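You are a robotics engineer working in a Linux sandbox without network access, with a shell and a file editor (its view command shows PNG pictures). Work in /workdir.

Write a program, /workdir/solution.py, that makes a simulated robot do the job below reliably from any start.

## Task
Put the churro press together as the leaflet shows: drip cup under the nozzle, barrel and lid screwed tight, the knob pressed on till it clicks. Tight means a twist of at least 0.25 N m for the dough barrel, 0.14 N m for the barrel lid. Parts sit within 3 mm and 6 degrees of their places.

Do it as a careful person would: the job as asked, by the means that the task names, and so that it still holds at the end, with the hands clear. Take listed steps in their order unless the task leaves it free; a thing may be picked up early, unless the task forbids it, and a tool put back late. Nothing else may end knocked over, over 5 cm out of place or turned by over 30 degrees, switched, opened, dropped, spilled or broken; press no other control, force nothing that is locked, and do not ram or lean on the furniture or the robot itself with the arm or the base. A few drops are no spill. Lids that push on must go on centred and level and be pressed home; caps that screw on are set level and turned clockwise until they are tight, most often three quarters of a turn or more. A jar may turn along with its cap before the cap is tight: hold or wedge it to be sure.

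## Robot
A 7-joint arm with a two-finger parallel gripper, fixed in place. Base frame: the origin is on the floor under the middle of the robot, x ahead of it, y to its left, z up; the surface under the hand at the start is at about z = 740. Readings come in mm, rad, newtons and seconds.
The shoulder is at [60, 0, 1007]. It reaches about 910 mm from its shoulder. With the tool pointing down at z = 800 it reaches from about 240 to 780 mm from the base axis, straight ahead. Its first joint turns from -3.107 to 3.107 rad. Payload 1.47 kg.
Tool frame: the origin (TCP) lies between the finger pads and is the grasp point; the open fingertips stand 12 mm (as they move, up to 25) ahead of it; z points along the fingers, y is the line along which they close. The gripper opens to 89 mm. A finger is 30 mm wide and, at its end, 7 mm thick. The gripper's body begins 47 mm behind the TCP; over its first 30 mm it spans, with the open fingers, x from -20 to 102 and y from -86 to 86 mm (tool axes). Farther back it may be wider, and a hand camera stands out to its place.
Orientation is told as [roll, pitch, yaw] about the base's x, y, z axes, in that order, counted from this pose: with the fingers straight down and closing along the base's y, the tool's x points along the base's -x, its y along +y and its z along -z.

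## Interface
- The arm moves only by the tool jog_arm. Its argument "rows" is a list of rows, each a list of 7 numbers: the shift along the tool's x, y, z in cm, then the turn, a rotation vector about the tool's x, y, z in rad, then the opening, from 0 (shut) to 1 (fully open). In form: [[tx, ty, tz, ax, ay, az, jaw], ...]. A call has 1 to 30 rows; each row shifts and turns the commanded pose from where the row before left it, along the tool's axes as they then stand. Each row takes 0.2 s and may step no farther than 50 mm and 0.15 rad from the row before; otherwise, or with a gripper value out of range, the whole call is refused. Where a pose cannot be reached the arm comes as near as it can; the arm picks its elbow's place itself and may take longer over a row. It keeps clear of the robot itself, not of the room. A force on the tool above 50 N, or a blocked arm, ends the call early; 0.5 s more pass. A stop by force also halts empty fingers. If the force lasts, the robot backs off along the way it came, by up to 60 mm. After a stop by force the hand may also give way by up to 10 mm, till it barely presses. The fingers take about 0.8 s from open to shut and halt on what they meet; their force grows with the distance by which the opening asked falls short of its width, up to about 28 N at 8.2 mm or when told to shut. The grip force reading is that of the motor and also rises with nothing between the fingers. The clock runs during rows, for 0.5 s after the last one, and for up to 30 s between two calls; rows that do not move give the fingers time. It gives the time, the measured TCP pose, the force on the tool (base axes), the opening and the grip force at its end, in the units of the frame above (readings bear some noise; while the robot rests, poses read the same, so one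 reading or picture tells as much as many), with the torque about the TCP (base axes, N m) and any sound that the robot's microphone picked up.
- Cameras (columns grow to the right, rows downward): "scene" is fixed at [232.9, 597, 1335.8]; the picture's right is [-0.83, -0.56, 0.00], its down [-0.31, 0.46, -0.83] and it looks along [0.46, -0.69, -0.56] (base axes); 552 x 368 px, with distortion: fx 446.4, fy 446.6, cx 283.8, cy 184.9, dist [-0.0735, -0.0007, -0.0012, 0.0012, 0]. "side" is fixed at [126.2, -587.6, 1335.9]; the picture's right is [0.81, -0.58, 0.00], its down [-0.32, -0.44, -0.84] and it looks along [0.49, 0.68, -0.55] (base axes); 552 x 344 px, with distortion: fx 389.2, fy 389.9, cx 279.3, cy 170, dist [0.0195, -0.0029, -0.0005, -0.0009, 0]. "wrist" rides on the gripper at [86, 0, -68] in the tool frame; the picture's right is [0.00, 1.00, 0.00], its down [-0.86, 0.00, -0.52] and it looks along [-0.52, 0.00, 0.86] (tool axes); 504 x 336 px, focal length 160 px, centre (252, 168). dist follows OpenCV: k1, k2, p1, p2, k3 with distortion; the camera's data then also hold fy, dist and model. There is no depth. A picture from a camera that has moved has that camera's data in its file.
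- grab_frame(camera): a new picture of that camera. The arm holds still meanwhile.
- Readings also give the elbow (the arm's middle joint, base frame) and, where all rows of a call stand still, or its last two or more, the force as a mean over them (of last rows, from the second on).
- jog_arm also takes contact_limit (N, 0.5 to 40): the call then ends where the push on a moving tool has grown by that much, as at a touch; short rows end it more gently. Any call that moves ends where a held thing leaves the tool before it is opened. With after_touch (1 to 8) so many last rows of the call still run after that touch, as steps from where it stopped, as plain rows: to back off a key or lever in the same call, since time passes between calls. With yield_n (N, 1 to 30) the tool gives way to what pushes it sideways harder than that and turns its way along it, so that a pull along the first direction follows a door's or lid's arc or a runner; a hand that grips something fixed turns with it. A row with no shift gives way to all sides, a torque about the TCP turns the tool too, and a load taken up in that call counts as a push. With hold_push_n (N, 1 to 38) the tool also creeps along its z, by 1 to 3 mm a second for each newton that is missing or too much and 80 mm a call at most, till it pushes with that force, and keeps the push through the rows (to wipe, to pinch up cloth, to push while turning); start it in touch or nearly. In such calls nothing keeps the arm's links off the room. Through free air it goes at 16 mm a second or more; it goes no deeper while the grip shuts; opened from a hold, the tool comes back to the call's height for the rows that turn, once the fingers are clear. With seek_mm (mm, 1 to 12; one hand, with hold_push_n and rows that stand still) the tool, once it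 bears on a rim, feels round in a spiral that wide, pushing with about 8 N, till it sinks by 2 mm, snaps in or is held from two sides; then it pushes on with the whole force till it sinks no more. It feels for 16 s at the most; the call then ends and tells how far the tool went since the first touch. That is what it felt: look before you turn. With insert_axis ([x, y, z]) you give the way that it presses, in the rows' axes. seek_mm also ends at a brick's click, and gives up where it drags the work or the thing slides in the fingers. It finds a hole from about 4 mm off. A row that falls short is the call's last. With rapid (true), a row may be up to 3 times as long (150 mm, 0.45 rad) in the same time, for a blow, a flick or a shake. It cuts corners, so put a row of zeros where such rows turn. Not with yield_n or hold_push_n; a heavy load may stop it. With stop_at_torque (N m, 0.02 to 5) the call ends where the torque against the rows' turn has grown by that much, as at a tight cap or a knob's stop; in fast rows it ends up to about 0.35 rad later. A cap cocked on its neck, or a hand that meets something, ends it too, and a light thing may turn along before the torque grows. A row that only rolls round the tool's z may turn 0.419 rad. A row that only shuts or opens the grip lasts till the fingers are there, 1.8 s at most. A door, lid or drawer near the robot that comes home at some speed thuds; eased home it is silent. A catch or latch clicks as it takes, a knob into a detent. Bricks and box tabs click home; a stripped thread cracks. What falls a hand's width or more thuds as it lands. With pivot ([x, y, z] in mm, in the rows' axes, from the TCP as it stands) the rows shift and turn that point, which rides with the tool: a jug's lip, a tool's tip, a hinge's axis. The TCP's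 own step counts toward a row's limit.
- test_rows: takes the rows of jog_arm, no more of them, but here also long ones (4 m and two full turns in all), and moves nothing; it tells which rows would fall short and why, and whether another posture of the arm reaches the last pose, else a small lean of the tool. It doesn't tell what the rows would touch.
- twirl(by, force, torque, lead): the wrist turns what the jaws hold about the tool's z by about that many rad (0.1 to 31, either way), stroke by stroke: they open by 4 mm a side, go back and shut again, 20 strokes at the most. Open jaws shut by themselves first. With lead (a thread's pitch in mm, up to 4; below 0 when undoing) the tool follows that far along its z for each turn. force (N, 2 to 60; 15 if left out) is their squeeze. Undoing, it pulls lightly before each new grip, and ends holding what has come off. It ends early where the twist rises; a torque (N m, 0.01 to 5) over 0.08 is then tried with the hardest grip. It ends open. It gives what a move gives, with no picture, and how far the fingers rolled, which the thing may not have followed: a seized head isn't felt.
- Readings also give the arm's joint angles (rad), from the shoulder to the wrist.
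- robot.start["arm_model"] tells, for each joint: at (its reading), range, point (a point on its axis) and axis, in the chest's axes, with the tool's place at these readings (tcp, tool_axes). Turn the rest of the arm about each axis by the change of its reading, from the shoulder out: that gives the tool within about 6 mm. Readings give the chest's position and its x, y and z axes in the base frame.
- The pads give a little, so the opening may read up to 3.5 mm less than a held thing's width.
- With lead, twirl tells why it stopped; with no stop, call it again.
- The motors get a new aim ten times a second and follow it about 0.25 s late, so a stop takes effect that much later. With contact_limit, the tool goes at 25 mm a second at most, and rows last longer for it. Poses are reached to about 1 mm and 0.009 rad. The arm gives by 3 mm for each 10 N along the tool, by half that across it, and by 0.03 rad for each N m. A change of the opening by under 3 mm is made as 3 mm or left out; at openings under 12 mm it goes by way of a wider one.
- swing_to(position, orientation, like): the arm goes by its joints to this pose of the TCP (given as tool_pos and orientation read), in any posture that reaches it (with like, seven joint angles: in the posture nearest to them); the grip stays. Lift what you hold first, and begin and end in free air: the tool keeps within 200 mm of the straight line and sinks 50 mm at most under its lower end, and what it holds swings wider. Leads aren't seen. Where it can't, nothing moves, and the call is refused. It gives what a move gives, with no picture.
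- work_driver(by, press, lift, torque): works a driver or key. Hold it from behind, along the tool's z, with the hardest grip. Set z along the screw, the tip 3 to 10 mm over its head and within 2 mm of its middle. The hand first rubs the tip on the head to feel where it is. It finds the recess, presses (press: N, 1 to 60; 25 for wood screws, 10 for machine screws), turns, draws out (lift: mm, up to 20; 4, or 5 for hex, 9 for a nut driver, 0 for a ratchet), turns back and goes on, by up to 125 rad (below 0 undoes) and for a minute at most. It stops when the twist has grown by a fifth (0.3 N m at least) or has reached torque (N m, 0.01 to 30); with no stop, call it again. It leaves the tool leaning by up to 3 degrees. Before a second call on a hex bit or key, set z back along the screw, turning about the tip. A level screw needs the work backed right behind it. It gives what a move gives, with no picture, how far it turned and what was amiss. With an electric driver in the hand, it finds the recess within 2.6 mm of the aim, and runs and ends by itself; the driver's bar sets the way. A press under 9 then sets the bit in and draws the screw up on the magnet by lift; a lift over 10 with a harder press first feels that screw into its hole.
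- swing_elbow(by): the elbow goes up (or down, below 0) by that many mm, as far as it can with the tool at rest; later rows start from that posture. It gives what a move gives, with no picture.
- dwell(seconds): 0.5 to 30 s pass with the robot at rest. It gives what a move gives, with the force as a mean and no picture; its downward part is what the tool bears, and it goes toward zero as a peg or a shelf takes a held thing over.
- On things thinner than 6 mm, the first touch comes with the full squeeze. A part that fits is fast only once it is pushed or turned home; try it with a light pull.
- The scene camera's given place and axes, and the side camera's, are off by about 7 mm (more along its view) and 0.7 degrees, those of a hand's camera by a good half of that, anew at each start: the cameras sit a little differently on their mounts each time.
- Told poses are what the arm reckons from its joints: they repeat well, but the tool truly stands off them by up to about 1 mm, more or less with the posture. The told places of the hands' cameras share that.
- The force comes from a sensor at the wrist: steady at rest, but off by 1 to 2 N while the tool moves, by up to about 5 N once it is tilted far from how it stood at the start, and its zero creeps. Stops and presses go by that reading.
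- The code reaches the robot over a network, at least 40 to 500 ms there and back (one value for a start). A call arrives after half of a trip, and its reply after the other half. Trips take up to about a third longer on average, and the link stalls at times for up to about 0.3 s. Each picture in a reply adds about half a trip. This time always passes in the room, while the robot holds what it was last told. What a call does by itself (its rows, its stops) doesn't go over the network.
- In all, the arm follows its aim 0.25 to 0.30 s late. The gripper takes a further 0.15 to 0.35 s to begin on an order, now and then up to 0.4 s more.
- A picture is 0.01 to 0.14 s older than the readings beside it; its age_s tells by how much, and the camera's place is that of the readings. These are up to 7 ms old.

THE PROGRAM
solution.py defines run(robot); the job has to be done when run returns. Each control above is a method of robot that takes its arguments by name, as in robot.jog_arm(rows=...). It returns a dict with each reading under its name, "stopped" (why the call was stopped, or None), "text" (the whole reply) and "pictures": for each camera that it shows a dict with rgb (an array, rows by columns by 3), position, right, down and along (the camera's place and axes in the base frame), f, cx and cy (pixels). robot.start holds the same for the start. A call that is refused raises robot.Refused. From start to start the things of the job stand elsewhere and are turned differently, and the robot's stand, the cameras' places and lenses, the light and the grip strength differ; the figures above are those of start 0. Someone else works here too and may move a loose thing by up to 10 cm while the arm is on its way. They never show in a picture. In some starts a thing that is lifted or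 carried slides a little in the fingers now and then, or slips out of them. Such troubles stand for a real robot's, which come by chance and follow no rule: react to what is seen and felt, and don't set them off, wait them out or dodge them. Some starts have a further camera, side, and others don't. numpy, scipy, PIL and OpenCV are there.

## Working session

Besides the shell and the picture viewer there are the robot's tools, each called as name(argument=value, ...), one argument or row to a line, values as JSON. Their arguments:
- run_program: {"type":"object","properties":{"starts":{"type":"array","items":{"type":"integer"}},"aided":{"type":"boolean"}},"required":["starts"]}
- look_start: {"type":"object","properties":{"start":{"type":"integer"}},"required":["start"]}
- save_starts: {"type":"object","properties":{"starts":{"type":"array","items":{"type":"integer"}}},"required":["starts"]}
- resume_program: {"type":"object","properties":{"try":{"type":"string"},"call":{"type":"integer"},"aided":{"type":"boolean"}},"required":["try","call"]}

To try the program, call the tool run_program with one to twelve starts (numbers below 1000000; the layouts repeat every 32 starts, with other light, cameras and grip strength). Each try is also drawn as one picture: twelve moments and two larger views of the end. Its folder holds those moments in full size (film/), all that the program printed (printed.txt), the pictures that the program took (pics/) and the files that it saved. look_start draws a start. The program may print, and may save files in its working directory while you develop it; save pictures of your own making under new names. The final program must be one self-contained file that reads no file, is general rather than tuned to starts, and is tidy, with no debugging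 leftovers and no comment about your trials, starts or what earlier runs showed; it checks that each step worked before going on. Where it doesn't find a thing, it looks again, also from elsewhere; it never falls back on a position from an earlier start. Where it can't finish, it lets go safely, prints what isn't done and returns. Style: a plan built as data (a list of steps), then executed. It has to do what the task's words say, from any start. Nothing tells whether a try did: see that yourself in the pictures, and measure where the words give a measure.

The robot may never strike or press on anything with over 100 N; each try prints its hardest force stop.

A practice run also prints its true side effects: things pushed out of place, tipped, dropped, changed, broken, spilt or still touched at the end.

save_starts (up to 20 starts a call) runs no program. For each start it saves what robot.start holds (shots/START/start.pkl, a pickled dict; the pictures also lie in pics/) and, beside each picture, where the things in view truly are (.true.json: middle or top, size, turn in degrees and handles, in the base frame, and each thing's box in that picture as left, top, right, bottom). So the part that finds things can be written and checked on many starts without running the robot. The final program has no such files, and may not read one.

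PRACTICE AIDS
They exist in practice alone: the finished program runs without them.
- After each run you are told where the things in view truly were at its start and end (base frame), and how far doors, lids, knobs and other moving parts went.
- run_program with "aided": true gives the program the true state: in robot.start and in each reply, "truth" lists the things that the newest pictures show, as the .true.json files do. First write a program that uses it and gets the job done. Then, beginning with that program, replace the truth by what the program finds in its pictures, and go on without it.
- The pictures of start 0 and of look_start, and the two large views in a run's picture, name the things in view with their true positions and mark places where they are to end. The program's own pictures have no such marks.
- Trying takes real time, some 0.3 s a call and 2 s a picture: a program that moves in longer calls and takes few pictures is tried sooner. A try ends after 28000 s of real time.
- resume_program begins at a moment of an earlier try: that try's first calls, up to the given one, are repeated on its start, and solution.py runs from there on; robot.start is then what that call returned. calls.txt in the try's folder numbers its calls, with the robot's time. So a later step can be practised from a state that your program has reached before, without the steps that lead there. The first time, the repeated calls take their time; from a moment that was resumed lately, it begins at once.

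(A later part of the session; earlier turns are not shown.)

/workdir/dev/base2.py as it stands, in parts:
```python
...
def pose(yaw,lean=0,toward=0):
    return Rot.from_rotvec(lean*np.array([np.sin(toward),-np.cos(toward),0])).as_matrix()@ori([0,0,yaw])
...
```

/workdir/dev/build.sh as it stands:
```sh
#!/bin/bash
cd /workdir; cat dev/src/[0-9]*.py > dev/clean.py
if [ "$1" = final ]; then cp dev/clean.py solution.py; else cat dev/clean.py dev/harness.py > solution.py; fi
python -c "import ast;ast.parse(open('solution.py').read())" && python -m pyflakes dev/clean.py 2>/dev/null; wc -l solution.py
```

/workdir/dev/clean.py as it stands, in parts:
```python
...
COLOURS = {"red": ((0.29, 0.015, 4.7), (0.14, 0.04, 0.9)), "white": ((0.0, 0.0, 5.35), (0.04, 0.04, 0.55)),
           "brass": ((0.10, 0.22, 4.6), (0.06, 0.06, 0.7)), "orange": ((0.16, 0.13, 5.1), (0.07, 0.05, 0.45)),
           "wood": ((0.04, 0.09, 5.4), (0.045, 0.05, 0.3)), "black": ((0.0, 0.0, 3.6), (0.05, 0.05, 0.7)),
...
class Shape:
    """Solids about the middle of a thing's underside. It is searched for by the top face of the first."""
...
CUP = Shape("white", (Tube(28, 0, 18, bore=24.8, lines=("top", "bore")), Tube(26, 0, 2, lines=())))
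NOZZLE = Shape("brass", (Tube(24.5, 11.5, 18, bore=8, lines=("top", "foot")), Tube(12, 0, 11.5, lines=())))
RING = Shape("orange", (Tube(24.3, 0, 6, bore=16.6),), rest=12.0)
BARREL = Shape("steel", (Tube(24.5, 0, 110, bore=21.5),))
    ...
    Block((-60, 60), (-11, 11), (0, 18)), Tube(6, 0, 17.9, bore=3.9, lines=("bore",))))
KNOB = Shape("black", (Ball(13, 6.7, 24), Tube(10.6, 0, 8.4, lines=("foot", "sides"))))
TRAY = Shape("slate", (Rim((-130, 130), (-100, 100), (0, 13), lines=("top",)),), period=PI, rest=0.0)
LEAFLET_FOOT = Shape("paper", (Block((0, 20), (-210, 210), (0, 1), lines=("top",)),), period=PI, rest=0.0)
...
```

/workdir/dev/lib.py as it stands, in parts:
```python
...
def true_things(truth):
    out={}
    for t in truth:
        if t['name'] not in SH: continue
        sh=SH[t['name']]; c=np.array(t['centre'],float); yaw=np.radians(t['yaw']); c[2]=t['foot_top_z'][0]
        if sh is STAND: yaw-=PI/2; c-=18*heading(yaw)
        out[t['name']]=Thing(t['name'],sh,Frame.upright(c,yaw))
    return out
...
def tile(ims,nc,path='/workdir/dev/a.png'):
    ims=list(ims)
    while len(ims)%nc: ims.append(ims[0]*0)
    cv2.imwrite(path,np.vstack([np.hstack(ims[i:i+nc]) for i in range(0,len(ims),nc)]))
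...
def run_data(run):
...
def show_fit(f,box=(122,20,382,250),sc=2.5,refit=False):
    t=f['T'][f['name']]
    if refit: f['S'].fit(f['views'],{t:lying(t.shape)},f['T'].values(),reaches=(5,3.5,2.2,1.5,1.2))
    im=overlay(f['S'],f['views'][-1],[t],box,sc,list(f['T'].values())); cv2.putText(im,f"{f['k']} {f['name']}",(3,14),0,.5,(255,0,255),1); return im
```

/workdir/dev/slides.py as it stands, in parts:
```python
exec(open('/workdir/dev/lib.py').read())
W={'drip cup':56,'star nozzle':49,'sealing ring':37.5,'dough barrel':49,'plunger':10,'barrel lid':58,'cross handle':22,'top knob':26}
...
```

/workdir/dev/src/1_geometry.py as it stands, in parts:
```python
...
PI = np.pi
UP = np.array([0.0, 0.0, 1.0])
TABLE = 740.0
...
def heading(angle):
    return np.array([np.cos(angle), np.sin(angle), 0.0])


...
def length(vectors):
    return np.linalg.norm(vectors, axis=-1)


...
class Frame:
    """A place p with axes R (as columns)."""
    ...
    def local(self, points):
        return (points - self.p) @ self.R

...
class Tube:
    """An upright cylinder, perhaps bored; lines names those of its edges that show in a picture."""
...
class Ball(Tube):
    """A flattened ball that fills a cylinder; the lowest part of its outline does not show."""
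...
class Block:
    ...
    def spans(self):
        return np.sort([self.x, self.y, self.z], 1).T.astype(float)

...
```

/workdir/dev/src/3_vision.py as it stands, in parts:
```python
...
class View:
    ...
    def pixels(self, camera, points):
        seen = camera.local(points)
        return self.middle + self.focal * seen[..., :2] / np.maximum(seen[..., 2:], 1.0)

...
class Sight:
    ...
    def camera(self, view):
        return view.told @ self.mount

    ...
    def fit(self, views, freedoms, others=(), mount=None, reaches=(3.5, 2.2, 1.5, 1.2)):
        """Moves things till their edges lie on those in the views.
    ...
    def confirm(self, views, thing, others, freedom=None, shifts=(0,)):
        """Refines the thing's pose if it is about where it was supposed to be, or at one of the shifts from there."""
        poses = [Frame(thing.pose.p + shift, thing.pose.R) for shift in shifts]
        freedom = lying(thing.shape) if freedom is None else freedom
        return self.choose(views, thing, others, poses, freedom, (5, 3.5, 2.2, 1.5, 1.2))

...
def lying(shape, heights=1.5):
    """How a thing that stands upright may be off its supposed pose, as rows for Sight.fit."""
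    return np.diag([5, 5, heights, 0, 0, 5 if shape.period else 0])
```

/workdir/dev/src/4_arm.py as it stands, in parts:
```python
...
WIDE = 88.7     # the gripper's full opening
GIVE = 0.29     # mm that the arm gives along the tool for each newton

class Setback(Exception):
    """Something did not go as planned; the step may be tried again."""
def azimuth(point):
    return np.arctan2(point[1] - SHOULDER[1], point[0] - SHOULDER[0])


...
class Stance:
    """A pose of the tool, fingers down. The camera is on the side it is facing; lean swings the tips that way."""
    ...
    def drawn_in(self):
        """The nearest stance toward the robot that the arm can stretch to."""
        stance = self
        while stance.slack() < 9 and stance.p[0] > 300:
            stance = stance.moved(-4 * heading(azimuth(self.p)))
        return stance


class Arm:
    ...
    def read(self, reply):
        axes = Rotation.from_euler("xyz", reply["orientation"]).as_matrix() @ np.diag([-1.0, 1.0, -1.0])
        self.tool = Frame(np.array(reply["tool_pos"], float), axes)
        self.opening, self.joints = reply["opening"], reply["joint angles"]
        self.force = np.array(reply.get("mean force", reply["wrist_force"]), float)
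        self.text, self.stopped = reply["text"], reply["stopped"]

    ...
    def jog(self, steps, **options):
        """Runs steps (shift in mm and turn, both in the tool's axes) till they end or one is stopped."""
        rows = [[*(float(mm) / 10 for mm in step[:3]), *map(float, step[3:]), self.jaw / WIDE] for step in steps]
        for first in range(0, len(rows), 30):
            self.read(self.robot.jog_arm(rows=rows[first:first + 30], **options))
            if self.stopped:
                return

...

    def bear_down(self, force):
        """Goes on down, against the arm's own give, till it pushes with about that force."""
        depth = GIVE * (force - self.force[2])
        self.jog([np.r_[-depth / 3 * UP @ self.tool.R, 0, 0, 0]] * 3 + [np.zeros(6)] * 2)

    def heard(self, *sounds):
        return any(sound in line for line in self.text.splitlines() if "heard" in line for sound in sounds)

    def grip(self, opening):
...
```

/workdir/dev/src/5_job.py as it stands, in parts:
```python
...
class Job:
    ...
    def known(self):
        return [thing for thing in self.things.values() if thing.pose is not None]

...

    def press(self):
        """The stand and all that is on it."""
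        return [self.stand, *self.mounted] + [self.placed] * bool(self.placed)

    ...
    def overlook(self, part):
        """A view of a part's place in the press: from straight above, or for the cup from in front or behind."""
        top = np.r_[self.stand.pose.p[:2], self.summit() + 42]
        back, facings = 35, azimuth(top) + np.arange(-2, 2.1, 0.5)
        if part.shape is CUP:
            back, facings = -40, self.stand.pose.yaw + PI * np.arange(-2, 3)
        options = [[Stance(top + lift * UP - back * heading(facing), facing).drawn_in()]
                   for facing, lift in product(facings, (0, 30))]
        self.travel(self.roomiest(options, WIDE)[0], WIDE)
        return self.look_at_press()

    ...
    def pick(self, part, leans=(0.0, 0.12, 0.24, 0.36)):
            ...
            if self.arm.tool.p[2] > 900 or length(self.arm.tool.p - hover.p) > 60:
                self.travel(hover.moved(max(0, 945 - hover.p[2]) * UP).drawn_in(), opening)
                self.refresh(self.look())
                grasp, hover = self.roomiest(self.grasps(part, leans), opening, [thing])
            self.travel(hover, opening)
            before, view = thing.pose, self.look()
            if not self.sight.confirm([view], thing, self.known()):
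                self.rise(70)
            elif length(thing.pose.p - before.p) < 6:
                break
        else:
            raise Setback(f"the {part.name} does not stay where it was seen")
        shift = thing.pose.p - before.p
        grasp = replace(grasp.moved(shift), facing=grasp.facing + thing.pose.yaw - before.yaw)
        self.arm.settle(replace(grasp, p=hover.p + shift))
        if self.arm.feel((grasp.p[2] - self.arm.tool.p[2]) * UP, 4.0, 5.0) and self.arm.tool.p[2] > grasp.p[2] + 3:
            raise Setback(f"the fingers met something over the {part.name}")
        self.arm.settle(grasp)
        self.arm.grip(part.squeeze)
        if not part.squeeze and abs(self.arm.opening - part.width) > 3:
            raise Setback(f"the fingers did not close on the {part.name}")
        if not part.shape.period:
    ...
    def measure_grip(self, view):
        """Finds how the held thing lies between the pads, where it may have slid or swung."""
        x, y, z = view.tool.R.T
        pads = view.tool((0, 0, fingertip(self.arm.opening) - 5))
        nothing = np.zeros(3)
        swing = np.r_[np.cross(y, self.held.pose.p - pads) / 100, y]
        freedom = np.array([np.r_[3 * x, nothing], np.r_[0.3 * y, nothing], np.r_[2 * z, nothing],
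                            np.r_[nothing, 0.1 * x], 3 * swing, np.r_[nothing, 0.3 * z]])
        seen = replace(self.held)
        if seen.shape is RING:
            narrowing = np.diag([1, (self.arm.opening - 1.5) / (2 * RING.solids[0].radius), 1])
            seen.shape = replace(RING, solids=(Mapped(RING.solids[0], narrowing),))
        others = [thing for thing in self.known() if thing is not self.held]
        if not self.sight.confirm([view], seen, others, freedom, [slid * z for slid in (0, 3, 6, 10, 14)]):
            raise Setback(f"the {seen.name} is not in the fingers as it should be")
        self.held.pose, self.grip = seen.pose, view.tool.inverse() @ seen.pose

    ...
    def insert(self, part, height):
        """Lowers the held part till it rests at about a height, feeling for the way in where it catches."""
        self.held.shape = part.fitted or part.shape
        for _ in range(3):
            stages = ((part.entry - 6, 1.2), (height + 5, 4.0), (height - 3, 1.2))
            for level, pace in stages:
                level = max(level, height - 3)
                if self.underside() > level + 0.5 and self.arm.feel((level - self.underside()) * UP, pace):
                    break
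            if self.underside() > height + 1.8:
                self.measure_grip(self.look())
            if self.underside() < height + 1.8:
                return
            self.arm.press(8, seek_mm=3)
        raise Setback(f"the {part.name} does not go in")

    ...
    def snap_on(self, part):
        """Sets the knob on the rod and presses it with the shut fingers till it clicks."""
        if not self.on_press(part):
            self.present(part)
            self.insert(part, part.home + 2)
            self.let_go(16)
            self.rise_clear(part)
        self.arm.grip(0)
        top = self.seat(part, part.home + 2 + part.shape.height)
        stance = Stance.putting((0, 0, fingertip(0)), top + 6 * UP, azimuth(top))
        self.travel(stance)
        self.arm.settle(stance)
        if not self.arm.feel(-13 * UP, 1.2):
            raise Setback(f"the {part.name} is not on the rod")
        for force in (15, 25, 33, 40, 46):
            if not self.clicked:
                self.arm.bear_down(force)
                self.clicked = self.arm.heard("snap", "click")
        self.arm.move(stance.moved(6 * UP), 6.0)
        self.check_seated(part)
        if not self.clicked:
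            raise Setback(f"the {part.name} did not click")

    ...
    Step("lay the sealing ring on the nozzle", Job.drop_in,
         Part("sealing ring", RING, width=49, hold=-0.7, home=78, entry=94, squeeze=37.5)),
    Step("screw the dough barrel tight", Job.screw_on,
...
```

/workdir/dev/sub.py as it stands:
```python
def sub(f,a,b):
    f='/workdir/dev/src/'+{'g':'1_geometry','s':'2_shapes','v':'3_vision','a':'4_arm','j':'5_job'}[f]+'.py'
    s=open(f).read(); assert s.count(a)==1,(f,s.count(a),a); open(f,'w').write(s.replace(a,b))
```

```bash
cd /workdir; cat > /tmp/e.py <<'E'
exec(open('dev/sub.py').read())
sub('s','(Ball(13, 6.7, 24), Tube(10.6, 0, 8.4,','(Ball(13.3, 6.6, 24.3), Tube(10.8, 0, 8.4,')
sub('s','"orange": ((0.16, 0.13, 5.1), (0.07, 0.05, 0.45))','"orange": ((0.21, 0.135, 4.7), (0.07, 0.04, 0.65))')
sub('s','''RING = Shape("orange", (Tube(24.3, 0, 6, bore=16.6),), rest=12.0)''','''RING = Shape("orange", (Tube(24.5, 0, 6, bore=16.3),), rest=12.0)
SUNK_RING = Shape("orange", (replace(RING.solids[0], lines=("bore",)),))''')
sub('j','squeeze=37.5)','squeeze=37.5, fitted=SUNK_RING)')
sub('j','''        self.held.shape = part.fitted or part.shape
        for _ in range(3):''','''        self.held.shape = part.fitted or part.shape
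        for _ in range(3):''')
sub('a','''    def bear_down(self, force):
        """Goes on down, against the arm's own give, till it pushes with about that force."""
        depth = GIVE * (force - self.force[2])
        self.jog([np.r_[-depth / 3 * UP @ self.tool.R, 0, 0, 0]] * 3 + [np.zeros(6)] * 2)

    def heard(self, *sounds):
        return any(sound in line for line in self.text.splitlines() if "heard" in line for sound in sounds)
''','''    def press_till_click(self, limit):
        """Pushes down harder and harder, up to a limit, and eases off again; True if a click was heard."""
        down, depth, clicked = np.r_[-UP @ self.tool.R, 0, 0, 0], 0.0, False
        while not clicked and self.force[2] < limit - 3 and depth < 60:
            step = min(GIVE * (limit - self.force[2]), 6)
            self.jog([step / 2 * down] * 2 + [np.zeros(6)] * 2)
            depth, clicked = depth + step, "snap" in self.text or "click" in self.text
            if self.stopped:
                return clicked
        self.jog([-depth / 5 * down] * 5)
        return clicked
''')
sub('a','''# mm that the arm gives along the tool for each newton''','''# mm that the arm gives, at the least, for each newton along the tool''')
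sub('j','''        for force in (15, 25, 33, 40, 46):
            if not self.clicked:
                self.arm.bear_down(force)
                self.clicked = self.arm.heard("snap", "click")
''','''        self.clicked = self.clicked or self.arm.press_till_click(48)
''')
sub('j','''        freedom = np.array([np.r_[3 * x, nothing], np.r_[0.3 * y, nothing], np.r_[2 * z, nothing],
                            np.r_[nothing, 0.1 * x], 3 * swing, np.r_[nothing, 0.3 * z]])
''','''        steady = np.array([np.r_[3 * x, nothing], np.r_[0.3 * y, nothing], np.zeros(6),
                           np.r_[nothing, 0.1 * x], 3 * swing, np.r_[nothing, 0.3 * z]])
        sliding = steady + np.outer(np.eye(6)[2], np.r_[-2 * UP, nothing])
''')
sub('j','''        if not self.sight.confirm([view], seen, others, freedom, [slid * z for slid in (0, 3, 6, 10, 14)]):
            raise Setback(f"the {seen.name} is not in the fingers as it should be")
''','''        if not self.sight.confirm([view], seen, others, sliding, [-slid * UP for slid in (0, 3, 6, 10, 14)]):
            raise Setback(f"the {seen.name} is not in the fingers as it should be")
        if seen.pose.p[2] > self.held.pose.p[2] - 1.8:
            # It has not slid, and its height is better known from the pick than from one picture.
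            seen.pose = Frame(np.r_[seen.pose.p[:2], self.held.pose.p[2]], seen.pose.R)
            self.sight.fit([view], {seen: steady}, others)
''')
sub('j','''            elif length(thing.pose.p - before.p) < 6:
                break
        else:
            raise Setback(f"the {part.name} does not stay where it was seen")
''','''            elif length(thing.pose.p - before.p) < 6:
                break
        else:
            raise Setback(f"the {part.name} does not stay where it was seen")
        self.ground(view, thing)
''')
sub('j','''    def press(self):
        """The stand''','''    def floor(self, place):
        """The height of the table at a place, or of the floor of a tray that stands there."""
        return TABLE + TRAY_FLOOR * any((np.abs(tray.pose.local(place)[:2]) < TRAY.solids[0].spans[1, :2]).all()
                                        for tray in self.trays)

    def ground(self, view, thing):
        """One picture tells height poorly, so a thing seen at about the height of its support is set right on it."""
        level = min((self.floor(thing.pose.p), TABLE + thing.shape.rest), key=lambda z: abs(z - thing.pose.p[2]))
        if abs(level - thing.pose.p[2]) < 3:
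            thing.pose = Frame(np.r_[thing.pose.p[:2], level], thing.pose.R)
            self.sight.fit([view], {thing: lying(thing.shape, 0)}, self.known())

    def press(self):
        """The stand''')
sub('s','''TRAY = Shape("slate"''','''TRAY_FLOOR = 4.0
TRAY = Shape("slate"''')
sub('j','''        back, facings = 35, azimuth(top) + np.arange(-2, 2.1, 0.5)
        if part.shape is CUP:
            back, facings = -40, self.stand.pose.yaw + PI * np.arange(-2, 3)
        options = [[Stance(top + lift * UP - back * heading(facing), facing).drawn_in()]
                   for facing, lift in product(facings, (0, 30))]
''','''        spots, facings = ((-35, 0), (-35, 30)), azimuth(top) + np.arange(-2, 2.1, 0.5)
        if part.shape is CUP:
            spots, facings = ((78, -45), (50, 0)), self.stand.pose.yaw + PI * np.arange(-2, 3)
        options = [[Stance(top + lift * UP + ahead * heading(facing), facing).drawn_in()]
                   for facing, (ahead, lift) in product(facings, spots)]
''')
E
python /tmp/e.py; dev/build.sh
cat > dev/sm.sh <<'E'
#!/bin/bash
# sm.sh PREFIX : setbacks and weak confirms per run
for d in /workdir/runs/$1*; do echo "-- $(basename $d)"; grep -h "SETBACK\|Traceback\|Error\|seek_mm\|thud\|crack" $d/log.txt | cut -c1-${2:-130}; done
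E
chmod +x dev/sm.sh
```

```text
1448 solution.py
```

run_program(
  starts=[7,14,17,18,20,21,23,29],
  aided=true,
)

```text
start 7: the program ran to its end; ended at 161 s after 79 calls; force stops 0; side effects: none; picture: runs/028_start7/film.png
truly, at the start (base frame, mm): press stand middle [695.0, 84.0, 787.0], turned -162.0 degrees; drip cup middle [570.0, -125.0, 753.0], turned -90.0 degrees; star nozzle middle [578.0, 357.0, 753.0], turned -89.0 degrees; sealing ring middle [579.0, 270.0, 755.0], turned -89.0 degrees; plunger middle [699.0, 268.0, 827.0], turned -89.0 degrees; cross handle middle [660.0, -170.0, 753.0], turned -90.0 degrees; dough barrel middle [698.0, 353.0, 799.0], turned -89.0 degrees; barrel lid middle [570.0, -212.0, 753.0], turned -90.0 degrees; top knob middle [727.0, -170.0, 756.0], turned -90.0 degrees; grey spares tray middle [645.0, -170.0, 746.0], turned -90.0 degrees
truly, at the end (base frame, mm): press stand middle [695.0, 84.0, 787.0], turned -162.0 degrees; drip cup middle [703.0, 67.0, 763.0], turned 15.0 degrees; star nozzle middle [578.0, 357.0, 753.0], turned -89.0 degrees; sealing ring middle [579.0, 270.0, 755.0], turned -89.0 degrees; plunger middle [699.0, 268.0, 827.0], turned -89.0 degrees; cross handle middle [660.0, -170.0, 753.0], turned -90.0 degrees; dough barrel middle [698.0, 353.0, 799.0], turned -89.0 degrees; barrel lid middle [570.0, -212.0, 753.0], turned -90.0 degrees; top knob middle [727.0, -170.0, 756.0], turned -90.0 degrees; churro press leaflet middle [914.0, 38.0, 873.0], turned -87.0 degrees; grey spares tray middle [645.0, -170.0, 746.0], turned -90.0 degrees; grey parts tray middle [639.0, 313.0, 746.0], turned -89.0 degrees
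While trying to slide the drip cup under the collar: the drip cup is not seated
While trying to slide the drip cup under the collar: the drip cup is not seated
While trying to slide the drip cup under the collar: the drip cup is not seated
Not done: slide the drip cup under the collar; put the star nozzle into the collar; lay the sealing ring on the nozzle; screw the dough barrel tight; put the plunger into the barrel; screw the barrel lid tight; put the cross handle on the rod; press the top knob on till it clicks; take the hand away
calls 79 pics 16 cpu 13

start 14: the program ran to its end; ended at 200 s after 133 calls; force stops 0; side effects: none; picture: runs/028_start14/film.png
truly, at the start (base frame, mm): press stand middle [685.0, -71.0, 787.0], turned 169.0 degrees; drip cup middle [572.0, -231.0, 753.0], turned -92.0 degrees; star nozzle middle [589.0, 251.0, 753.0], turned -90.0 degrees; sealing ring middle [589.0, 164.0, 755.0], turned -90.0 degrees; plunger middle [709.0, 161.0, 827.0], turned -90.0 degrees; cross handle middle [661.0, -279.0, 753.0], turned -92.0 degrees; dough barrel middle [709.0, 246.0, 799.0], turned -90.0 degrees; barrel lid middle [569.0, -318.0, 753.0], turned -92.0 degrees; top knob middle [728.0, -281.0, 756.0], turned -92.0 degrees
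truly, at the end (base frame, mm): press stand middle [685.0, -71.0, 787.0], turned 169.0 degrees; drip cup middle [682.0, -88.0, 763.0], turned 135.0 degrees; star nozzle middle [682.0, -87.0, 809.0], turned -157.0 degrees; sealing ring middle [682.0, -88.0, 821.0], turned 173.0 degrees; plunger middle [709.0, 161.0, 827.0], turned -90.0 degrees; cross handle middle [661.0, -279.0, 753.0], turned -92.0 degrees; dough barrel middle [709.0, 246.0, 799.0], turned -90.0 degrees; barrel lid middle [569.0, -318.0, 753.0], turned -92.0 degrees; top knob middle [728.0, -281.0, 756.0], turned -92.0 degrees; grey spares tray middle [646.0, -279.0, 746.0], turned -92.0 degrees; churro press leaflet middle [903.0, -27.0, 873.0], turned -92.0 degrees; grey parts tray middle [649.0, 206.0, 746.0], turned -90.0 degrees
While trying to slide the drip cup under the collar: the drip cup is not seated
While trying to lay the sealing ring on the nozzle: the sealing ring is not seated
While trying to lay the sealing ring on the nozzle: the sealing ring is not seated
While trying to lay the sealing ring on the nozzle: the sealing ring is not seated
Not done: lay the sealing ring on the nozzle; screw the dough barrel tight; put the plunger into the barrel; screw the barrel lid tight; put the cross handle on the rod; press the top knob on till it clicks; take the hand away
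calls 133 pics 35 cpu 23

start 17: the program ran to its end; ended at 170 s after 111 calls; force stops 0; side effects: none; picture: runs/028_start17/film.png
truly, at the start (base frame, mm): press stand middle [675.0, 16.0, 787.0], turned -19.0 degrees; drip cup middle [570.0, -175.0, 753.0], turned -90.0 degrees; star nozzle middle [585.0, 305.0, 753.0], turned -90.0 degrees; sealing ring middle [585.0, 218.0, 755.0], turned -90.0 degrees; plunger middle [705.0, 215.0, 827.0], turned -90.0 degrees; cross handle middle [660.0, -220.0, 753.0], turned -90.0 degrees; dough barrel middle [705.0, 300.0, 799.0], turned -90.0 degrees; barrel lid middle [570.0, -262.0, 753.0], turned -90.0 degrees; top knob middle [727.0, -220.0, 756.0], turned -90.0 degrees; grey spares tray middle [645.0, -220.0, 746.0], turned -90.0 degrees
truly, at the end (base frame, mm): press stand middle [580.0, 34.0, 787.0], turned -19.0 degrees; drip cup middle [586.0, 49.0, 763.0], turned -50.0 degrees; star nozzle middle [585.0, 51.0, 809.0], turned -173.0 degrees; sealing ring middle [586.0, 49.0, 821.0], turned -173.0 degrees; plunger middle [705.0, 215.0, 827.0], turned -90.0 degrees; cross handle middle [660.0, -220.0, 753.0], turned -90.0 degrees; dough barrel middle [705.0, 300.0, 799.0], turned -90.0 degrees; barrel lid middle [570.0, -262.0, 753.0], turned -90.0 degrees; top knob middle [727.0, -220.0, 756.0], turned -90.0 degrees; grey parts tray middle [645.0, 260.0, 746.0], turned -90.0 degrees; grey spares tray middle [645.0, -220.0, 746.0], turned -90.0 degrees; churro press leaflet middle [907.0, 23.0, 873.0], turned -88.0 degrees
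While trying to measure the stand: the stand has moved
While trying to measure the stand: the stand has moved
While trying to lay the sealing ring on the nozzle: the sealing ring is not seated
While trying to lay the sealing ring on the nozzle: the sealing ring is not seated
While trying to lay the sealing ring on the nozzle: the sealing ring is not seated
Not done: lay the sealing ring on the nozzle; screw the dough barrel tight; put the plunger into the barrel; screw the barrel lid tight; put the cross handle on the rod; press the top knob on till it clicks; take the hand away
calls 111 pics 30 cpu 20

start 18: the program ran to its end; ended at 154 s after 107 calls; force stops 0; side effects: none; picture: runs/028_start18/film.png
truly, at the start (base frame, mm): press stand middle [680.0, 80.0, 787.0], turned 66.0 degrees; drip cup middle [570.0, -125.0, 753.0], turned -90.0 degrees; star nozzle middle [574.0, 355.0, 753.0], turned -89.0 degrees; sealing ring middle [575.0, 268.0, 755.0], turned -89.0 degrees; plunger middle [695.0, 267.0, 827.0], turned -89.0 degrees; cross handle middle [660.0, -170.0, 753.0], turned -90.0 degrees; dough barrel middle [694.0, 352.0, 799.0], turned -89.0 degrees; barrel lid middle [570.0, -212.0, 753.0], turned -90.0 degrees; top knob middle [727.0, -170.0, 756.0], turned -90.0 degrees; grey spares tray middle [645.0, -170.0, 746.0], turned -90.0 degrees
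truly, at the end (base frame, mm): press stand middle [680.0, 80.0, 787.0], turned 66.0 degrees; drip cup middle [665.0, 87.0, 763.0], turned -107.0 degrees; star nozzle middle [664.0, 86.0, 809.0], turned 177.0 degrees; sealing ring middle [664.0, 88.0, 821.0], turned -172.0 degrees; plunger middle [695.0, 267.0, 827.0], turned -89.0 degrees; cross handle middle [660.0, -170.0, 753.0], turned -90.0 degrees; dough barrel middle [694.0, 352.0, 799.0], turned -89.0 degrees; barrel lid middle [570.0, -212.0, 753.0], turned -90.0 degrees; top knob middle [727.0, -170.0, 756.0], turned -90.0 degrees; grey parts tray middle [635.0, 311.0, 746.0], turned -89.0 degrees; churro press leaflet middle [905.0, 136.0, 873.0], turned -92.0 degrees; grey spares tray middle [645.0, -170.0, 746.0], turned -90.0 degrees
While trying to lay the sealing ring on the nozzle: the sealing ring is not seated
While trying to lay the sealing ring on the nozzle: the sealing ring is not seated
While trying to lay the sealing ring on the nozzle: the sealing ring is not seated
Not done: lay the sealing ring on the nozzle; screw the dough barrel tight; put the plunger into the barrel; screw the barrel lid tight; put the cross handle on the rod; press the top knob on till it clicks; take the hand away
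calls 107 pics 28 cpu 17

start 20: the program ran to its end; ended at 467 s after 191 calls; force stops 0; side effects: churro plunger is still touched; picture: runs/028_start20/film.png
truly, at the start (base frame, mm): press stand middle [683.0, 75.0, 787.0], turned -72.0 degrees; drip cup middle [573.0, -133.0, 753.0], turned -91.0 degrees; star nozzle middle [585.0, 348.0, 753.0], turned -89.0 degrees; sealing ring middle [587.0, 261.0, 755.0], turned -89.0 degrees; plunger middle [707.0, 261.0, 827.0], turned -89.0 degrees; cross handle middle [662.0, -179.0, 753.0], turned -91.0 degrees; dough barrel middle [705.0, 346.0, 799.0], turned -89.0 degrees; barrel lid middle [572.0, -220.0, 753.0], turned -91.0 degrees; top knob middle [729.0, -180.0, 756.0], turned -91.0 degrees; grey parts tray middle [646.0, 305.0, 746.0], turned -89.0 degrees
truly, at the end (base frame, mm): press stand middle [684.0, 76.0, 787.0], turned -72.0 degrees; drip cup middle [698.0, 81.0, 763.0], turned -106.0 degrees; star nozzle middle [700.0, 81.0, 809.0], turned -172.0 degrees; sealing ring middle [700.0, 82.0, 821.0], turned -172.0 degrees; plunger middle [697.0, 82.0, 1017.0], turned -94.0 degrees; cross handle middle [662.0, -179.0, 753.0], turned -91.0 degrees; dough barrel middle [700.0, 81.0, 879.0], turned -151.0 degrees; barrel lid middle [572.0, -220.0, 753.0], turned -91.0 degrees; top knob middle [729.0, -180.0, 756.0], turned -91.0 degrees; churro press leaflet middle [914.0, 124.0, 873.0], turned -92.0 degrees; grey parts tray middle [646.0, 305.0, 746.0], turned -89.0 degrees; grey spares tray middle [647.0, -179.0, 746.0], turned -91.0 degrees
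While trying to put the plunger into the barrel: the plunger does not go in
While trying to put the plunger into the barrel: the plunger does not go in
While trying to put the plunger into the barrel: the plunger does not go in
Not done: put the plunger into the barrel; screw the barrel lid tight; put the cross handle on the rod; press the top knob on till it clicks; take the hand away
calls 191 pics 50 cpu 24

start 21: the program ran to its end; ended at 197 s after 136 calls; force stops 0; side effects: none; picture: runs/028_start21/film.png
truly, at the start (base frame, mm): press stand middle [715.0, 61.0, 787.0], turned 96.0 degrees; drip cup middle [570.0, -125.0, 753.0], turned -90.0 degrees; star nozzle middle [583.0, 360.0, 753.0], turned -90.0 degrees; sealing ring middle [583.0, 273.0, 755.0], turned -90.0 degrees; plunger middle [703.0, 270.0, 827.0], turned -90.0 degrees; cross handle middle [660.0, -170.0, 753.0], turned -90.0 degrees; dough barrel middle [703.0, 355.0, 799.0], turned -90.0 degrees; barrel lid middle [570.0, -212.0, 753.0], turned -90.0 degrees; top knob middle [727.0, -170.0, 756.0], turned -90.0 degrees; grey parts tray middle [643.0, 315.0, 746.0], turned -90.0 degrees
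truly, at the end (base frame, mm): press stand middle [682.0, 57.0, 787.0], turned 96.0 degrees; drip cup middle [664.0, 55.0, 763.0], turned -28.0 degrees; star nozzle middle [665.0, 56.0, 809.0], turned -177.0 degrees; sealing ring middle [665.0, 55.0, 821.0], turned -173.0 degrees; plunger middle [703.0, 270.0, 827.0], turned -90.0 degrees; cross handle middle [660.0, -170.0, 753.0], turned -90.0 degrees; dough barrel middle [703.0, 355.0, 799.0], turned -90.0 degrees; barrel lid middle [570.0, -212.0, 753.0], turned -90.0 degrees; top knob middle [727.0, -170.0, 756.0], turned -90.0 degrees; grey spares tray middle [645.0, -170.0, 746.0], turned -90.0 degrees; churro press leaflet middle [917.0, 88.0, 873.0], turned -90.0 degrees; grey parts tray middle [643.0, 315.0, 746.0], turned -90.0 degrees
While trying to slide the drip cup under the collar: the drip cup is not seated
While trying to lay the sealing ring on the nozzle: the sealing ring is not seated
While trying to lay the sealing ring on the nozzle: the sealing ring is not seated
While trying to lay the sealing ring on the nozzle: the sealing ring is not seated
Not done: lay the sealing ring on the nozzle; screw the dough barrel tight; put the plunger into the barrel; screw the barrel lid tight; put the cross handle on the rod; press the top knob on till it clicks; take the hand away
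calls 136 pics 35 cpu 20

start 23: the program ran to its end; ended at 179 s after 113 calls; force stops 0; side effects: none; picture: runs/028_start23/film.png
truly, at the start (base frame, mm): press stand middle [712.0, 10.0, 787.0], turned 98.0 degrees; drip cup middle [570.0, -175.0, 753.0], turned -90.0 degrees; star nozzle middle [585.0, 305.0, 753.0], turned -90.0 degrees; sealing ring middle [585.0, 218.0, 755.0], turned -90.0 degrees; plunger middle [705.0, 215.0, 827.0], turned -90.0 degrees; cross handle middle [660.0, -220.0, 753.0], turned -90.0 degrees; dough barrel middle [705.0, 300.0, 799.0], turned -90.0 degrees; barrel lid middle [570.0, -262.0, 753.0], turned -90.0 degrees; top knob middle [727.0, -220.0, 756.0], turned -90.0 degrees; grey spares tray middle [645.0, -220.0, 746.0], turned -90.0 degrees
truly, at the end (base frame, mm): press stand middle [688.0, 8.0, 787.0], turned 98.0 degrees; drip cup middle [677.0, 7.0, 763.0], turned -46.0 degrees; star nozzle middle [670.0, 6.0, 809.0], turned -176.0 degrees; sealing ring middle [670.0, 6.0, 821.0], turned -178.0 degrees; plunger middle [705.0, 215.0, 827.0], turned -90.0 degrees; cross handle middle [660.0, -220.0, 753.0], turned -90.0 degrees; dough barrel middle [705.0, 300.0, 799.0], turned -90.0 degrees; barrel lid middle [570.0, -262.0, 753.0], turned -90.0 degrees; top knob middle [727.0, -220.0, 756.0], turned -90.0 degrees; grey spares tray middle [645.0, -220.0, 746.0], turned -90.0 degrees; churro press leaflet middle [909.0, -5.0, 873.0], turned -89.0 degrees; grey parts tray middle [645.0, 260.0, 746.0], turned -90.0 degrees
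While trying to lay the sealing ring on the nozzle: the sealing ring is not seated
While trying to lay the sealing ring on the nozzle: the sealing ring is not seated
While trying to lay the sealing ring on the nozzle: the sealing ring is not seated
Not done: lay the sealing ring on the nozzle; screw the dough barrel tight; put the plunger into the barrel; screw the barrel lid tight; put the cross handle on the rod; press the top knob on till it clicks; take the hand away
calls 113 pics 30 cpu 18

start 29: the program ran to its end; ended at 180 s after 115 calls; force stops 0; side effects: none; picture: runs/028_start29/film.png
truly, at the start (base frame, mm): press stand middle [700.0, -103.0, 787.0], turned -74.0 degrees; drip cup middle [570.0, -275.0, 753.0], turned -90.0 degrees; star nozzle middle [582.0, 204.0, 753.0], turned -87.0 degrees; sealing ring middle [586.0, 117.0, 755.0], turned -87.0 degrees; plunger middle [706.0, 120.0, 827.0], turned -87.0 degrees; cross handle middle [660.0, -320.0, 753.0], turned -90.0 degrees; dough barrel middle [702.0, 205.0, 799.0], turned -87.0 degrees; barrel lid middle [570.0, -362.0, 753.0], turned -90.0 degrees; top knob middle [727.0, -320.0, 756.0], turned -90.0 degrees; grey parts tray middle [644.0, 162.0, 746.0], turned -87.0 degrees; grey spares tray middle [645.0, -320.0, 746.0], turned -90.0 degrees; churro press leaflet middle [905.0, -149.0, 873.0], turned -90.0 degrees
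truly, at the end (base frame, mm): press stand middle [688.0, -101.0, 787.0], turned -73.0 degrees; drip cup middle [704.0, -97.0, 763.0], turned -37.0 degrees; star nozzle middle [705.0, -95.0, 809.0], turned 176.0 degrees; sealing ring middle [704.0, -97.0, 821.0], turned 171.0 degrees; plunger middle [706.0, 120.0, 827.0], turned -87.0 degrees; cross handle middle [660.0, -320.0, 753.0], turned -90.0 degrees; dough barrel middle [702.0, 205.0, 799.0], turned -87.0 degrees; barrel lid middle [570.0, -362.0, 753.0], turned -90.0 degrees; top knob middle [727.0, -320.0, 756.0], turned -90.0 degrees; churro press leaflet middle [905.0, -149.0, 873.0], turned -90.0 degrees; grey spares tray middle [645.0, -320.0, 746.0], turned -90.0 degrees; grey parts tray middle [644.0, 162.0, 746.0], turned -87.0 degrees
While trying to lay the sealing ring on the nozzle: the sealing ring is not seated
While trying to lay the sealing ring on the nozzle: the sealing ring is not seated
While trying to lay the sealing ring on the nozzle: the sealing ring is not seated
Not done: lay the sealing ring on the nozzle; screw the dough barrel tight; put the plunger into the barrel; screw the barrel lid tight; put the cross handle on the rod; press the top knob on till it clicks; take the hand away
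calls 115 pics 30 cpu 18
```

```bash
cd /workdir; for s in 7 14 17 18 20 21 23 29; do echo "-- $s"; grep -A12 "== check_seated drip" runs/028_start$s/log.txt | grep "confirm drip\|confirm press" | head -2 | cut -c14-170; grep -A9 "== check_seated seal" runs/028_start$s/log.txt | grep "confirm seal" | head -1| cut -c14-170; done; sed -n '/== let_go/,/check_seated drip/p' runs/028_start23/log.txt | head -9 | cut -c1-200; sed -n '/== let_go/,/check_seated drip/p' runs/028_start7/log.txt | head -9 | cut -c1-200
```

```text
-- 7
press ok 0.66/0.67 [699.6  69.3 739.9] y107.9 tilt0.0 d[-3.2  3.5 -0.1] err[-0.9  2.4 -0.1] true[695.0, 84.0, 787.0] y-162 tilt0
drip cup ok 0.70/0.31 [702.6  67.9 754. ] y108.1 tilt0.0 d[ 3.  -1.4  0. ] err[-0.4  0.9  0. ] true[703.0, 67.0, 763.0] y15 tilt0
-- 14
press ok 0.73/0.61 [681.6 -88.6 740.2] y79.1 tilt0.0 d[-0.1 -0.9  0.2] err[-0.   0.   0.2] true[685.0, -71.0, 787.0] y169 tilt0
drip cup ok 0.62/0.33 [681.1 -85.6 754. ] y-101.1 tilt0.0 d[-0.5  3.   0. ] err[-0.9  0.4  0. ] true[682.0, -86.0, 763.0] y134 tilt0
sealing ring ok 0.82/0.66 [683.4 -88.4 821.5] y-8.4 tilt0.8 d[ 1.4 -0.1  3.5] err[ 1.4 -0.4  3.5] true[682.0, -88.0, 821.0] y173 tilt0
-- 17
press ok 0.73/0.40 [585.6  49.8 740.6] y-108.9 tilt0.0 d[-0.5 -0.7  0.6] err[-0.3 -1.2  0.6] true[580.0, 34.0, 787.0] y-19 tilt0
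drip cup ok 0.74/0.14 [586.1  47.9 754. ] y70.9 tilt0.0 d[ 0.5 -1.9  0. ] err[ 0.1 -1.1  0. ] true[586.0, 49.0, 763.0] y-50 tilt0
sealing ring ok 0.83/0.55 [587.5  49.  821. ] y5.3 tilt0.8 d[ 1.7 -1.1  3. ] err[1.6 0.  3. ] true[586.0, 49.0, 821.0] y-173 tilt0
-- 18
press ok 0.58/0.65 [665.1  87.1 740.8] y-23.7 tilt0.0 d[ 1.7 -0.5  0.8] err[ 1.5 -0.1  0.8] true[680.0, 80.0, 787.0] y66 tilt0
drip cup ok 0.71/0.35 [665.7  87.1 754. ] y-23.5 tilt0.0 d[ 0.6 -0.   0. ] err[0.7 0.1 0. ] true[665.0, 87.0, 763.0] y-107 tilt0
sealing ring ok 0.79/0.53 [666.3  88.5 821.6] y8.0 tilt0.7 d[1.9 0.9 3.6] err[2.4 0.5 3.6] true[664.0, 88.0, 821.0] y-172 tilt0
-- 20
press ok 0.45/0.66 [697.  80. 739.] y-162.2 tilt0.0 d[-2.  -1.1 -1. ] err[-3.1 -0.5 -1. ] true[683.0, 75.0, 787.0] y-72 tilt0
drip cup ok 0.55/0.21 [697.6  80.8 754. ] y17.5 tilt0.0 d[0.5 0.8 0. ] err[-0.4 -0.2  0. ] true[698.0, 81.0, 763.0] y-106 tilt0
sealing ring ok 0.78/0.51 [699.7  81.7 820.1] y7.2 tilt0.4 d[0.3 0.8 2.1] err[-0.3  0.7  2.1] true[700.0, 81.0, 821.0] y-172 tilt0
-- 21
press ok 0.66/0.72 [662.5  55.8 739.6] y6.6 tilt0.0 d[-5.9 -1.2 -0.4] err[-1.6  0.9 -0.4] true[682.0, 57.0, 787.0] y96 tilt0
drip cup ok 0.60/0.48 [669.3  57.1 754. ] y6.1 tilt0.0 d[6.7 1.3 0. ] err[-0.7  0.1  0. ] true[670.0, 57.0, 763.0] y-29 tilt0
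sealing ring ok 0.82/0.62 [665.2  56.3 821.2] y5.5 tilt0.5 d[0.8 0.1 3.2] err[0.3 1.3 3.2] true[665.0, 55.0, 821.0] y-173 tilt0
-- 23
press ok 0.54/0.57 [673.4   7.8 742.1] y7.6 tilt0.0 d[-0.8  0.5  2.1] err[3.3 2.2 2.1] true[688.0, 8.0, 787.0] y98 tilt0
drip cup ok 0.75/0.44 [675.9   7.9 754. ] y7.7 tilt0.0 d[2.4 0.1 0. ] err[-1.1  0.9  0. ] true[677.0, 7.0, 763.0] y-46 tilt0
sealing ring ok 0.81/0.60 [671.2   7.  821.5] y0.5 tilt0.6 d[1.5 0.3 3.5] err[1.3 1.  3.5] true[670.0, 6.0, 821.0] y-178 tilt0
-- 29
press ok 0.51/0.84 [702.4 -97.4 739.8] y-162.9 tilt0.0 d[-1.4  0.6 -0.2] err[-2.8 -1.7 -0.2] true[688.0, -101.0, 787.0] y-73 tilt0
drip cup ok 0.52/0.37 [703.4 -98.6 754. ] y17.0 tilt0.0 d[ 1.  -1.2  0. ] err[-0.6 -1.6  0. ] true[704.0, -97.0, 763.0] y-37 tilt0
sealing ring ok 0.86/0.67 [704.1 -98.6 821. ] y-8.8 tilt0.7 d[ 0.7 -1.1  3. ] err[ 0.2 -1.6  3. ] true[704.0, -97.0, 821.0] y171 tilt0
== let_go 
#42 jog_1  t80.6 [733.7, 14.8, 778.3] [-0.009, 0.016, -3.009] F[-0.15, 0.28, 1.02] o68.0 g0.0  
#43 jog_7  t82.8 [780.2, 21.9, 793.2] [0.007, 0.15, -3.004] F[0.0, 0.4, -0.5] o68.0 g0.0  
#44 jog_1  t84.4 [780.0, 22.0, 793.0] [0.007, 0.15, -3.004] F[-0.51, 0.32, -0.2] o20.0 g0.1  
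#45 jog_7  t86.6 [747.0, 17.9, 790.5] [-0.004, -0.049, -3.005] F[0.1, 0.2, 0.1] o20.0 g0.0  
#46 jog_6  t88.6 [725.0, 13.8, 788.0] [0.0, -0.186, -3.005] F[0.1, 0.0, -0.3] o20.0 g0.1  
#47 jog_6 {'contact_limit': 4.0} t90.6 [719.8, 13.6, 786.5] [0.0, -0.185, -3.005] F[0.0, 0.1, 0.1] o20.0 g0.1  
#48 jog_3  t92.0 [747.2, 17.8, 790.4] [0.0, -0.052, -3.006] F[-0.2, 0.0, -0.6] o20.0 g0.0  
== check_seated drip cup
== let_go 
#36 jog_1  t70.0 [683.4, 123.1, 777.8] [-0.002, 0.009, -1.22] F[-0.15, 0.03, 0.27] o67.9 g0.0  
#37 jog_7  t72.2 [666.1, 165.4, 792.8] [0.003, 0.152, -1.225] F[-0.4, -0.4, 0.0] o67.9 g0.0  
#38 jog_1  t73.9 [666.2, 165.6, 792.7] [0.0, 0.154, -1.225] F[-0.02, -0.18, 0.6] o19.9 g0.1  
#39 jog_7  t76.0 [678.5, 135.7, 790.6] [0.002, -0.051, -1.226] F[0.0, 0.1, 0.1] o19.9 g0.1  
#40 jog_6  t78.0 [684.4, 115.3, 786.8] [0.0, -0.223, -1.223] F[-0.4, -0.2, 0.1] o19.9 g0.1  
#41 jog_7 {'contact_limit': 4.0} t80.1 [687.1, 109.3, 785.8] [0.0, -0.223, -1.225] F[0.1, -0.2, -0.1] o19.9 g0.1  
#42 jog_3  t81.5 [677.9, 135.9, 790.3] [-0.005, -0.056, -1.224] F[-0.2, 0.1, 0.4] o19.9 g0.0  
== check_seated drip cup
```

```bash
cd /workdir; cat > /tmp/k.py <<'E'
exec(open('dev/lib.py').read())
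ims=[]
for s in (7,14,20,21,23,29):
    V,F=run_data(f'028_start{s}')
    for n in ('drip cup','sealing ring'):
        fs=[f for f in F if f['name']==n and f['kind']=='confirm' and abs(f['T'][n].pose.p[2]-(754 if n=='drip cup' else 818))<4 and length((f['T'][n].pose.p-f['T']['stand'].pose.p)[:2])<20]
        if not fs: continue
        f=fs[0]; t=f['T'][n]; v=f['views'][-1]; c=v.pixels(f['S'].camera(v),t.pose.p); R=55
        box=(int(c[0]-R),max(0,int(c[1]-R)),int(c[0]-R)+2*R,max(0,int(c[1]-R))+2*R); im=show_fit(f,box,3); cv2.putText(im,str(s),(3,320),0,.7,(0,255,255),2); ims.append(im)
tile(ims,4)
E
python /tmp/k.py
```

```text
(no output)
```

View /workdir/dev/a.png

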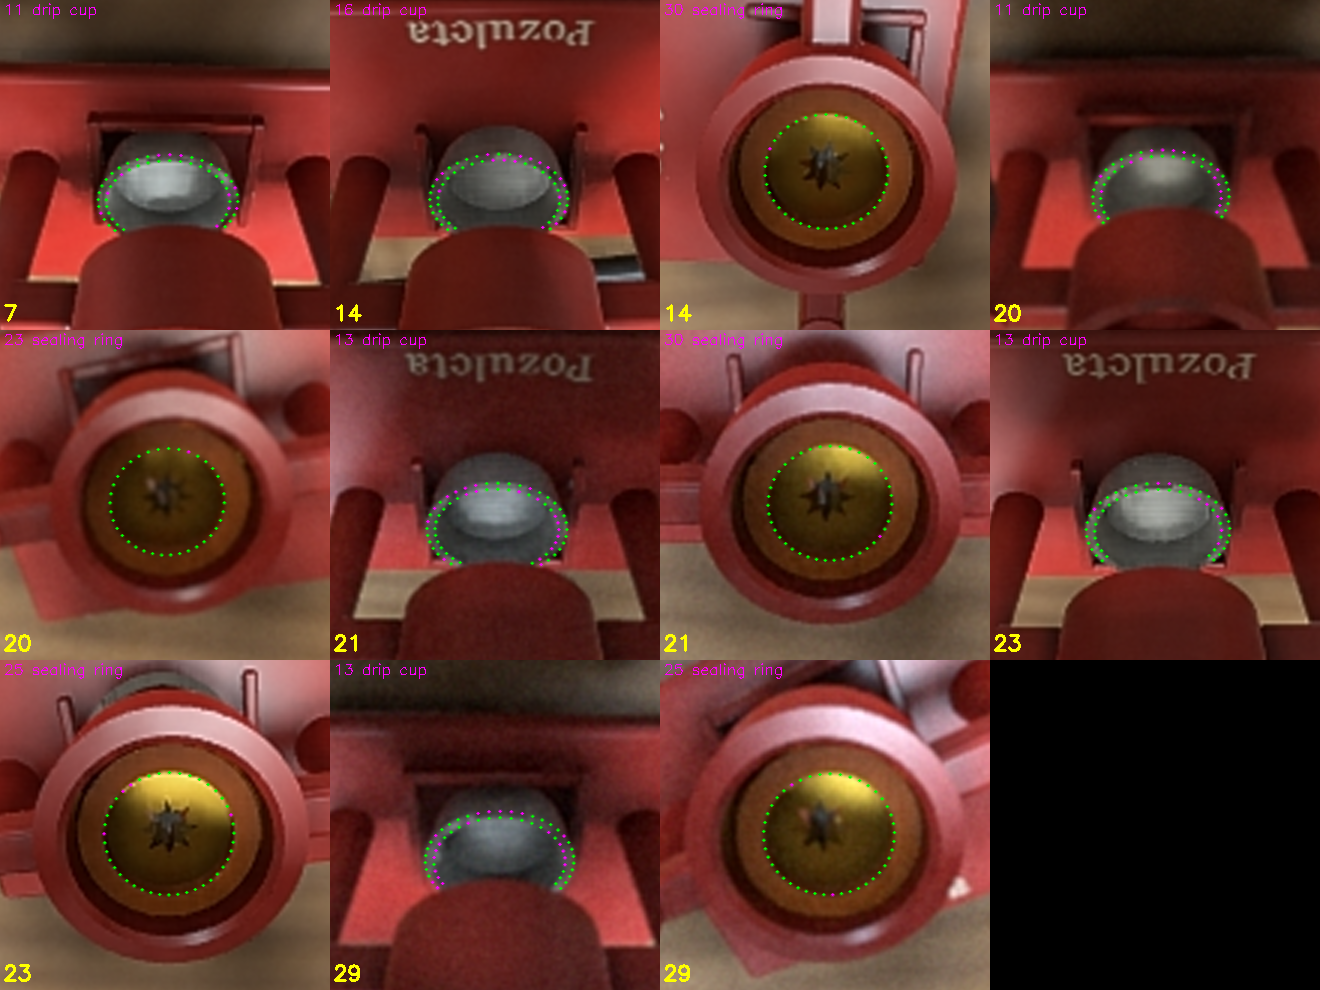

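```bash
cd /workdir; grep -h "confirm press" runs/028_start{23,21,7}/log.txt | cut -c14-150 | awk 'NR<=9 || (NR>=17 && NR<=25)' ; cat > /tmp/k.py <<'E'
exec(open('dev/lib.py').read())
ims=[]
for s,ks in ((23,(11,12,13)),(7,(10,11)),(20,(11,))):
    V,F=run_data(f'028_start{s}')
    for f in F:
        if f['name']=='press' and f['k'] in ks:
            t=f['T']['press']; v=f['views'][-1]; f['T']['press'].pose=true_things(v.truth)['press stand'].pose
            im=show_fit(f,(112,60,392,290),2); ims.append(im)
tile(ims,3)
E
python /tmp/k.py
```

```text
press ok 0.75/0.67 [694.2   8.  740.8] y7.9 tilt0.0 d[ 1.  -0.5 -0.1] err[0.  0.5 0.8] true[712.0, 10.0, 787.0] y98 tilt0
press ok 0.70/0.65 [693.6   8.3 740.8] y8.2 tilt0.0 d[-0.6  0.3  0.8] err[-0.6  0.9  0.8] true[712.0, 10.0, 787.0] y98 tilt0
press ok 0.70/0.68 [693.2   8.3 740.8] y8.1 tilt0.0 d[-0.4 -0.   0.8] err[-1.   0.8  0.8] true[712.0, 10.0, 787.0] y98 tilt0
press ok 0.71/0.71 [693.9   8.2 740.4] y7.8 tilt0.0 d[0.3 0.1 0.4] err[-0.2  0.6  0.4] true[712.0, 10.0, 787.0] y98 tilt0
press ok 0.75/0.71 [669.6   6.3 739.9] y7.7 tilt0.0 d[ 0.7 -1.6 -0.1] err[-0.5  0.7 -0.1] true[688.0, 8.0, 787.0] y98 tilt0
press ok 0.75/0.55 [672.1   7.2 741.7] y7.7 tilt0.0 d[2.4 0.9 1.7] err[1.9 1.6 1.7] true[688.0, 8.0, 787.0] y98 tilt0
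press ok 0.68/0.43 [674.2   7.3 741.2] y7.8 tilt0.0 d[2.1 0.1 1.2] err[4.  1.7 1.2] true[688.0, 8.0, 787.0] y98 tilt0
press ok 0.54/0.57 [673.4   7.8 742.1] y7.6 tilt0.0 d[-0.8  0.5  2.1] err[3.3 2.2 2.1] true[688.0, 8.0, 787.0] y98 tilt0
press ok 0.70/0.54 [669.4   6.3 740.3] y7.9 tilt0.0 d[-4.  -1.4  0.3] err[-0.7  0.8  0.3] true[688.0, 8.0, 787.0] y98 tilt0
press ok 0.69/0.72 [697.2  59.6 740.6] y6.3 tilt0.0 d[ 1.   0.4 -0. ] err[0.1 0.6 0.6] true[715.0, 61.0, 787.0] y96 tilt0
press ok 0.69/0.69 [696.4  59.4 740.6] y6.3 tilt0.0 d[-0.8 -0.2  0.6] err[-0.7  0.4  0.6] true[715.0, 61.0, 787.0] y96 tilt0
press ok 0.69/0.73 [696.9  59.1 740.9] y6.4 tilt0.0 d[ 0.5 -0.3  0.9] err[-0.2  0.2  0.9] true[715.0, 61.0, 787.0] y96 tilt0
press ok 0.71/0.76 [697.3  59.2 740.4] y6.3 tilt0.0 d[ 0.3 -0.1  0.4] err[0.2 0.2 0.4] true[715.0, 61.0, 787.0] y96 tilt0
press ok 0.70/0.74 [664.8  56.1 740.2] y6.3 tilt0.0 d[2.4 0.1 0.2] err[0.7 1.1 0.2] true[682.0, 57.0, 787.0] y96 tilt0
press ok 0.65/0.62 [666.2  56.2 741. ] y6.5 tilt0.0 d[1.4 0.1 1. ] err[2.1 1.2 1. ] true[682.0, 57.0, 787.0] y96 tilt0
press ok 0.69/0.41 [668.5  56.9 740.3] y6.2 tilt0.0 d[2.2 0.7 0.3] err[4.4 1.9 0.3] true[682.0, 57.0, 787.0] y96 tilt0
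press ok 0.66/0.72 [662.5  55.8 739.6] y6.6 tilt0.0 d[-5.9 -1.2 -0.4] err[-1.6  0.9 -0.4] true[682.0, 57.0, 787.0] y96 tilt0
press ok 0.62/0.76 [662.3  55.8 739.4] y6.5 tilt0.0 d[-0.2  0.  -0.6] err[-1.8  0.8 -0.6] true[682.0, 57.0, 787.0] y96 tilt0
```

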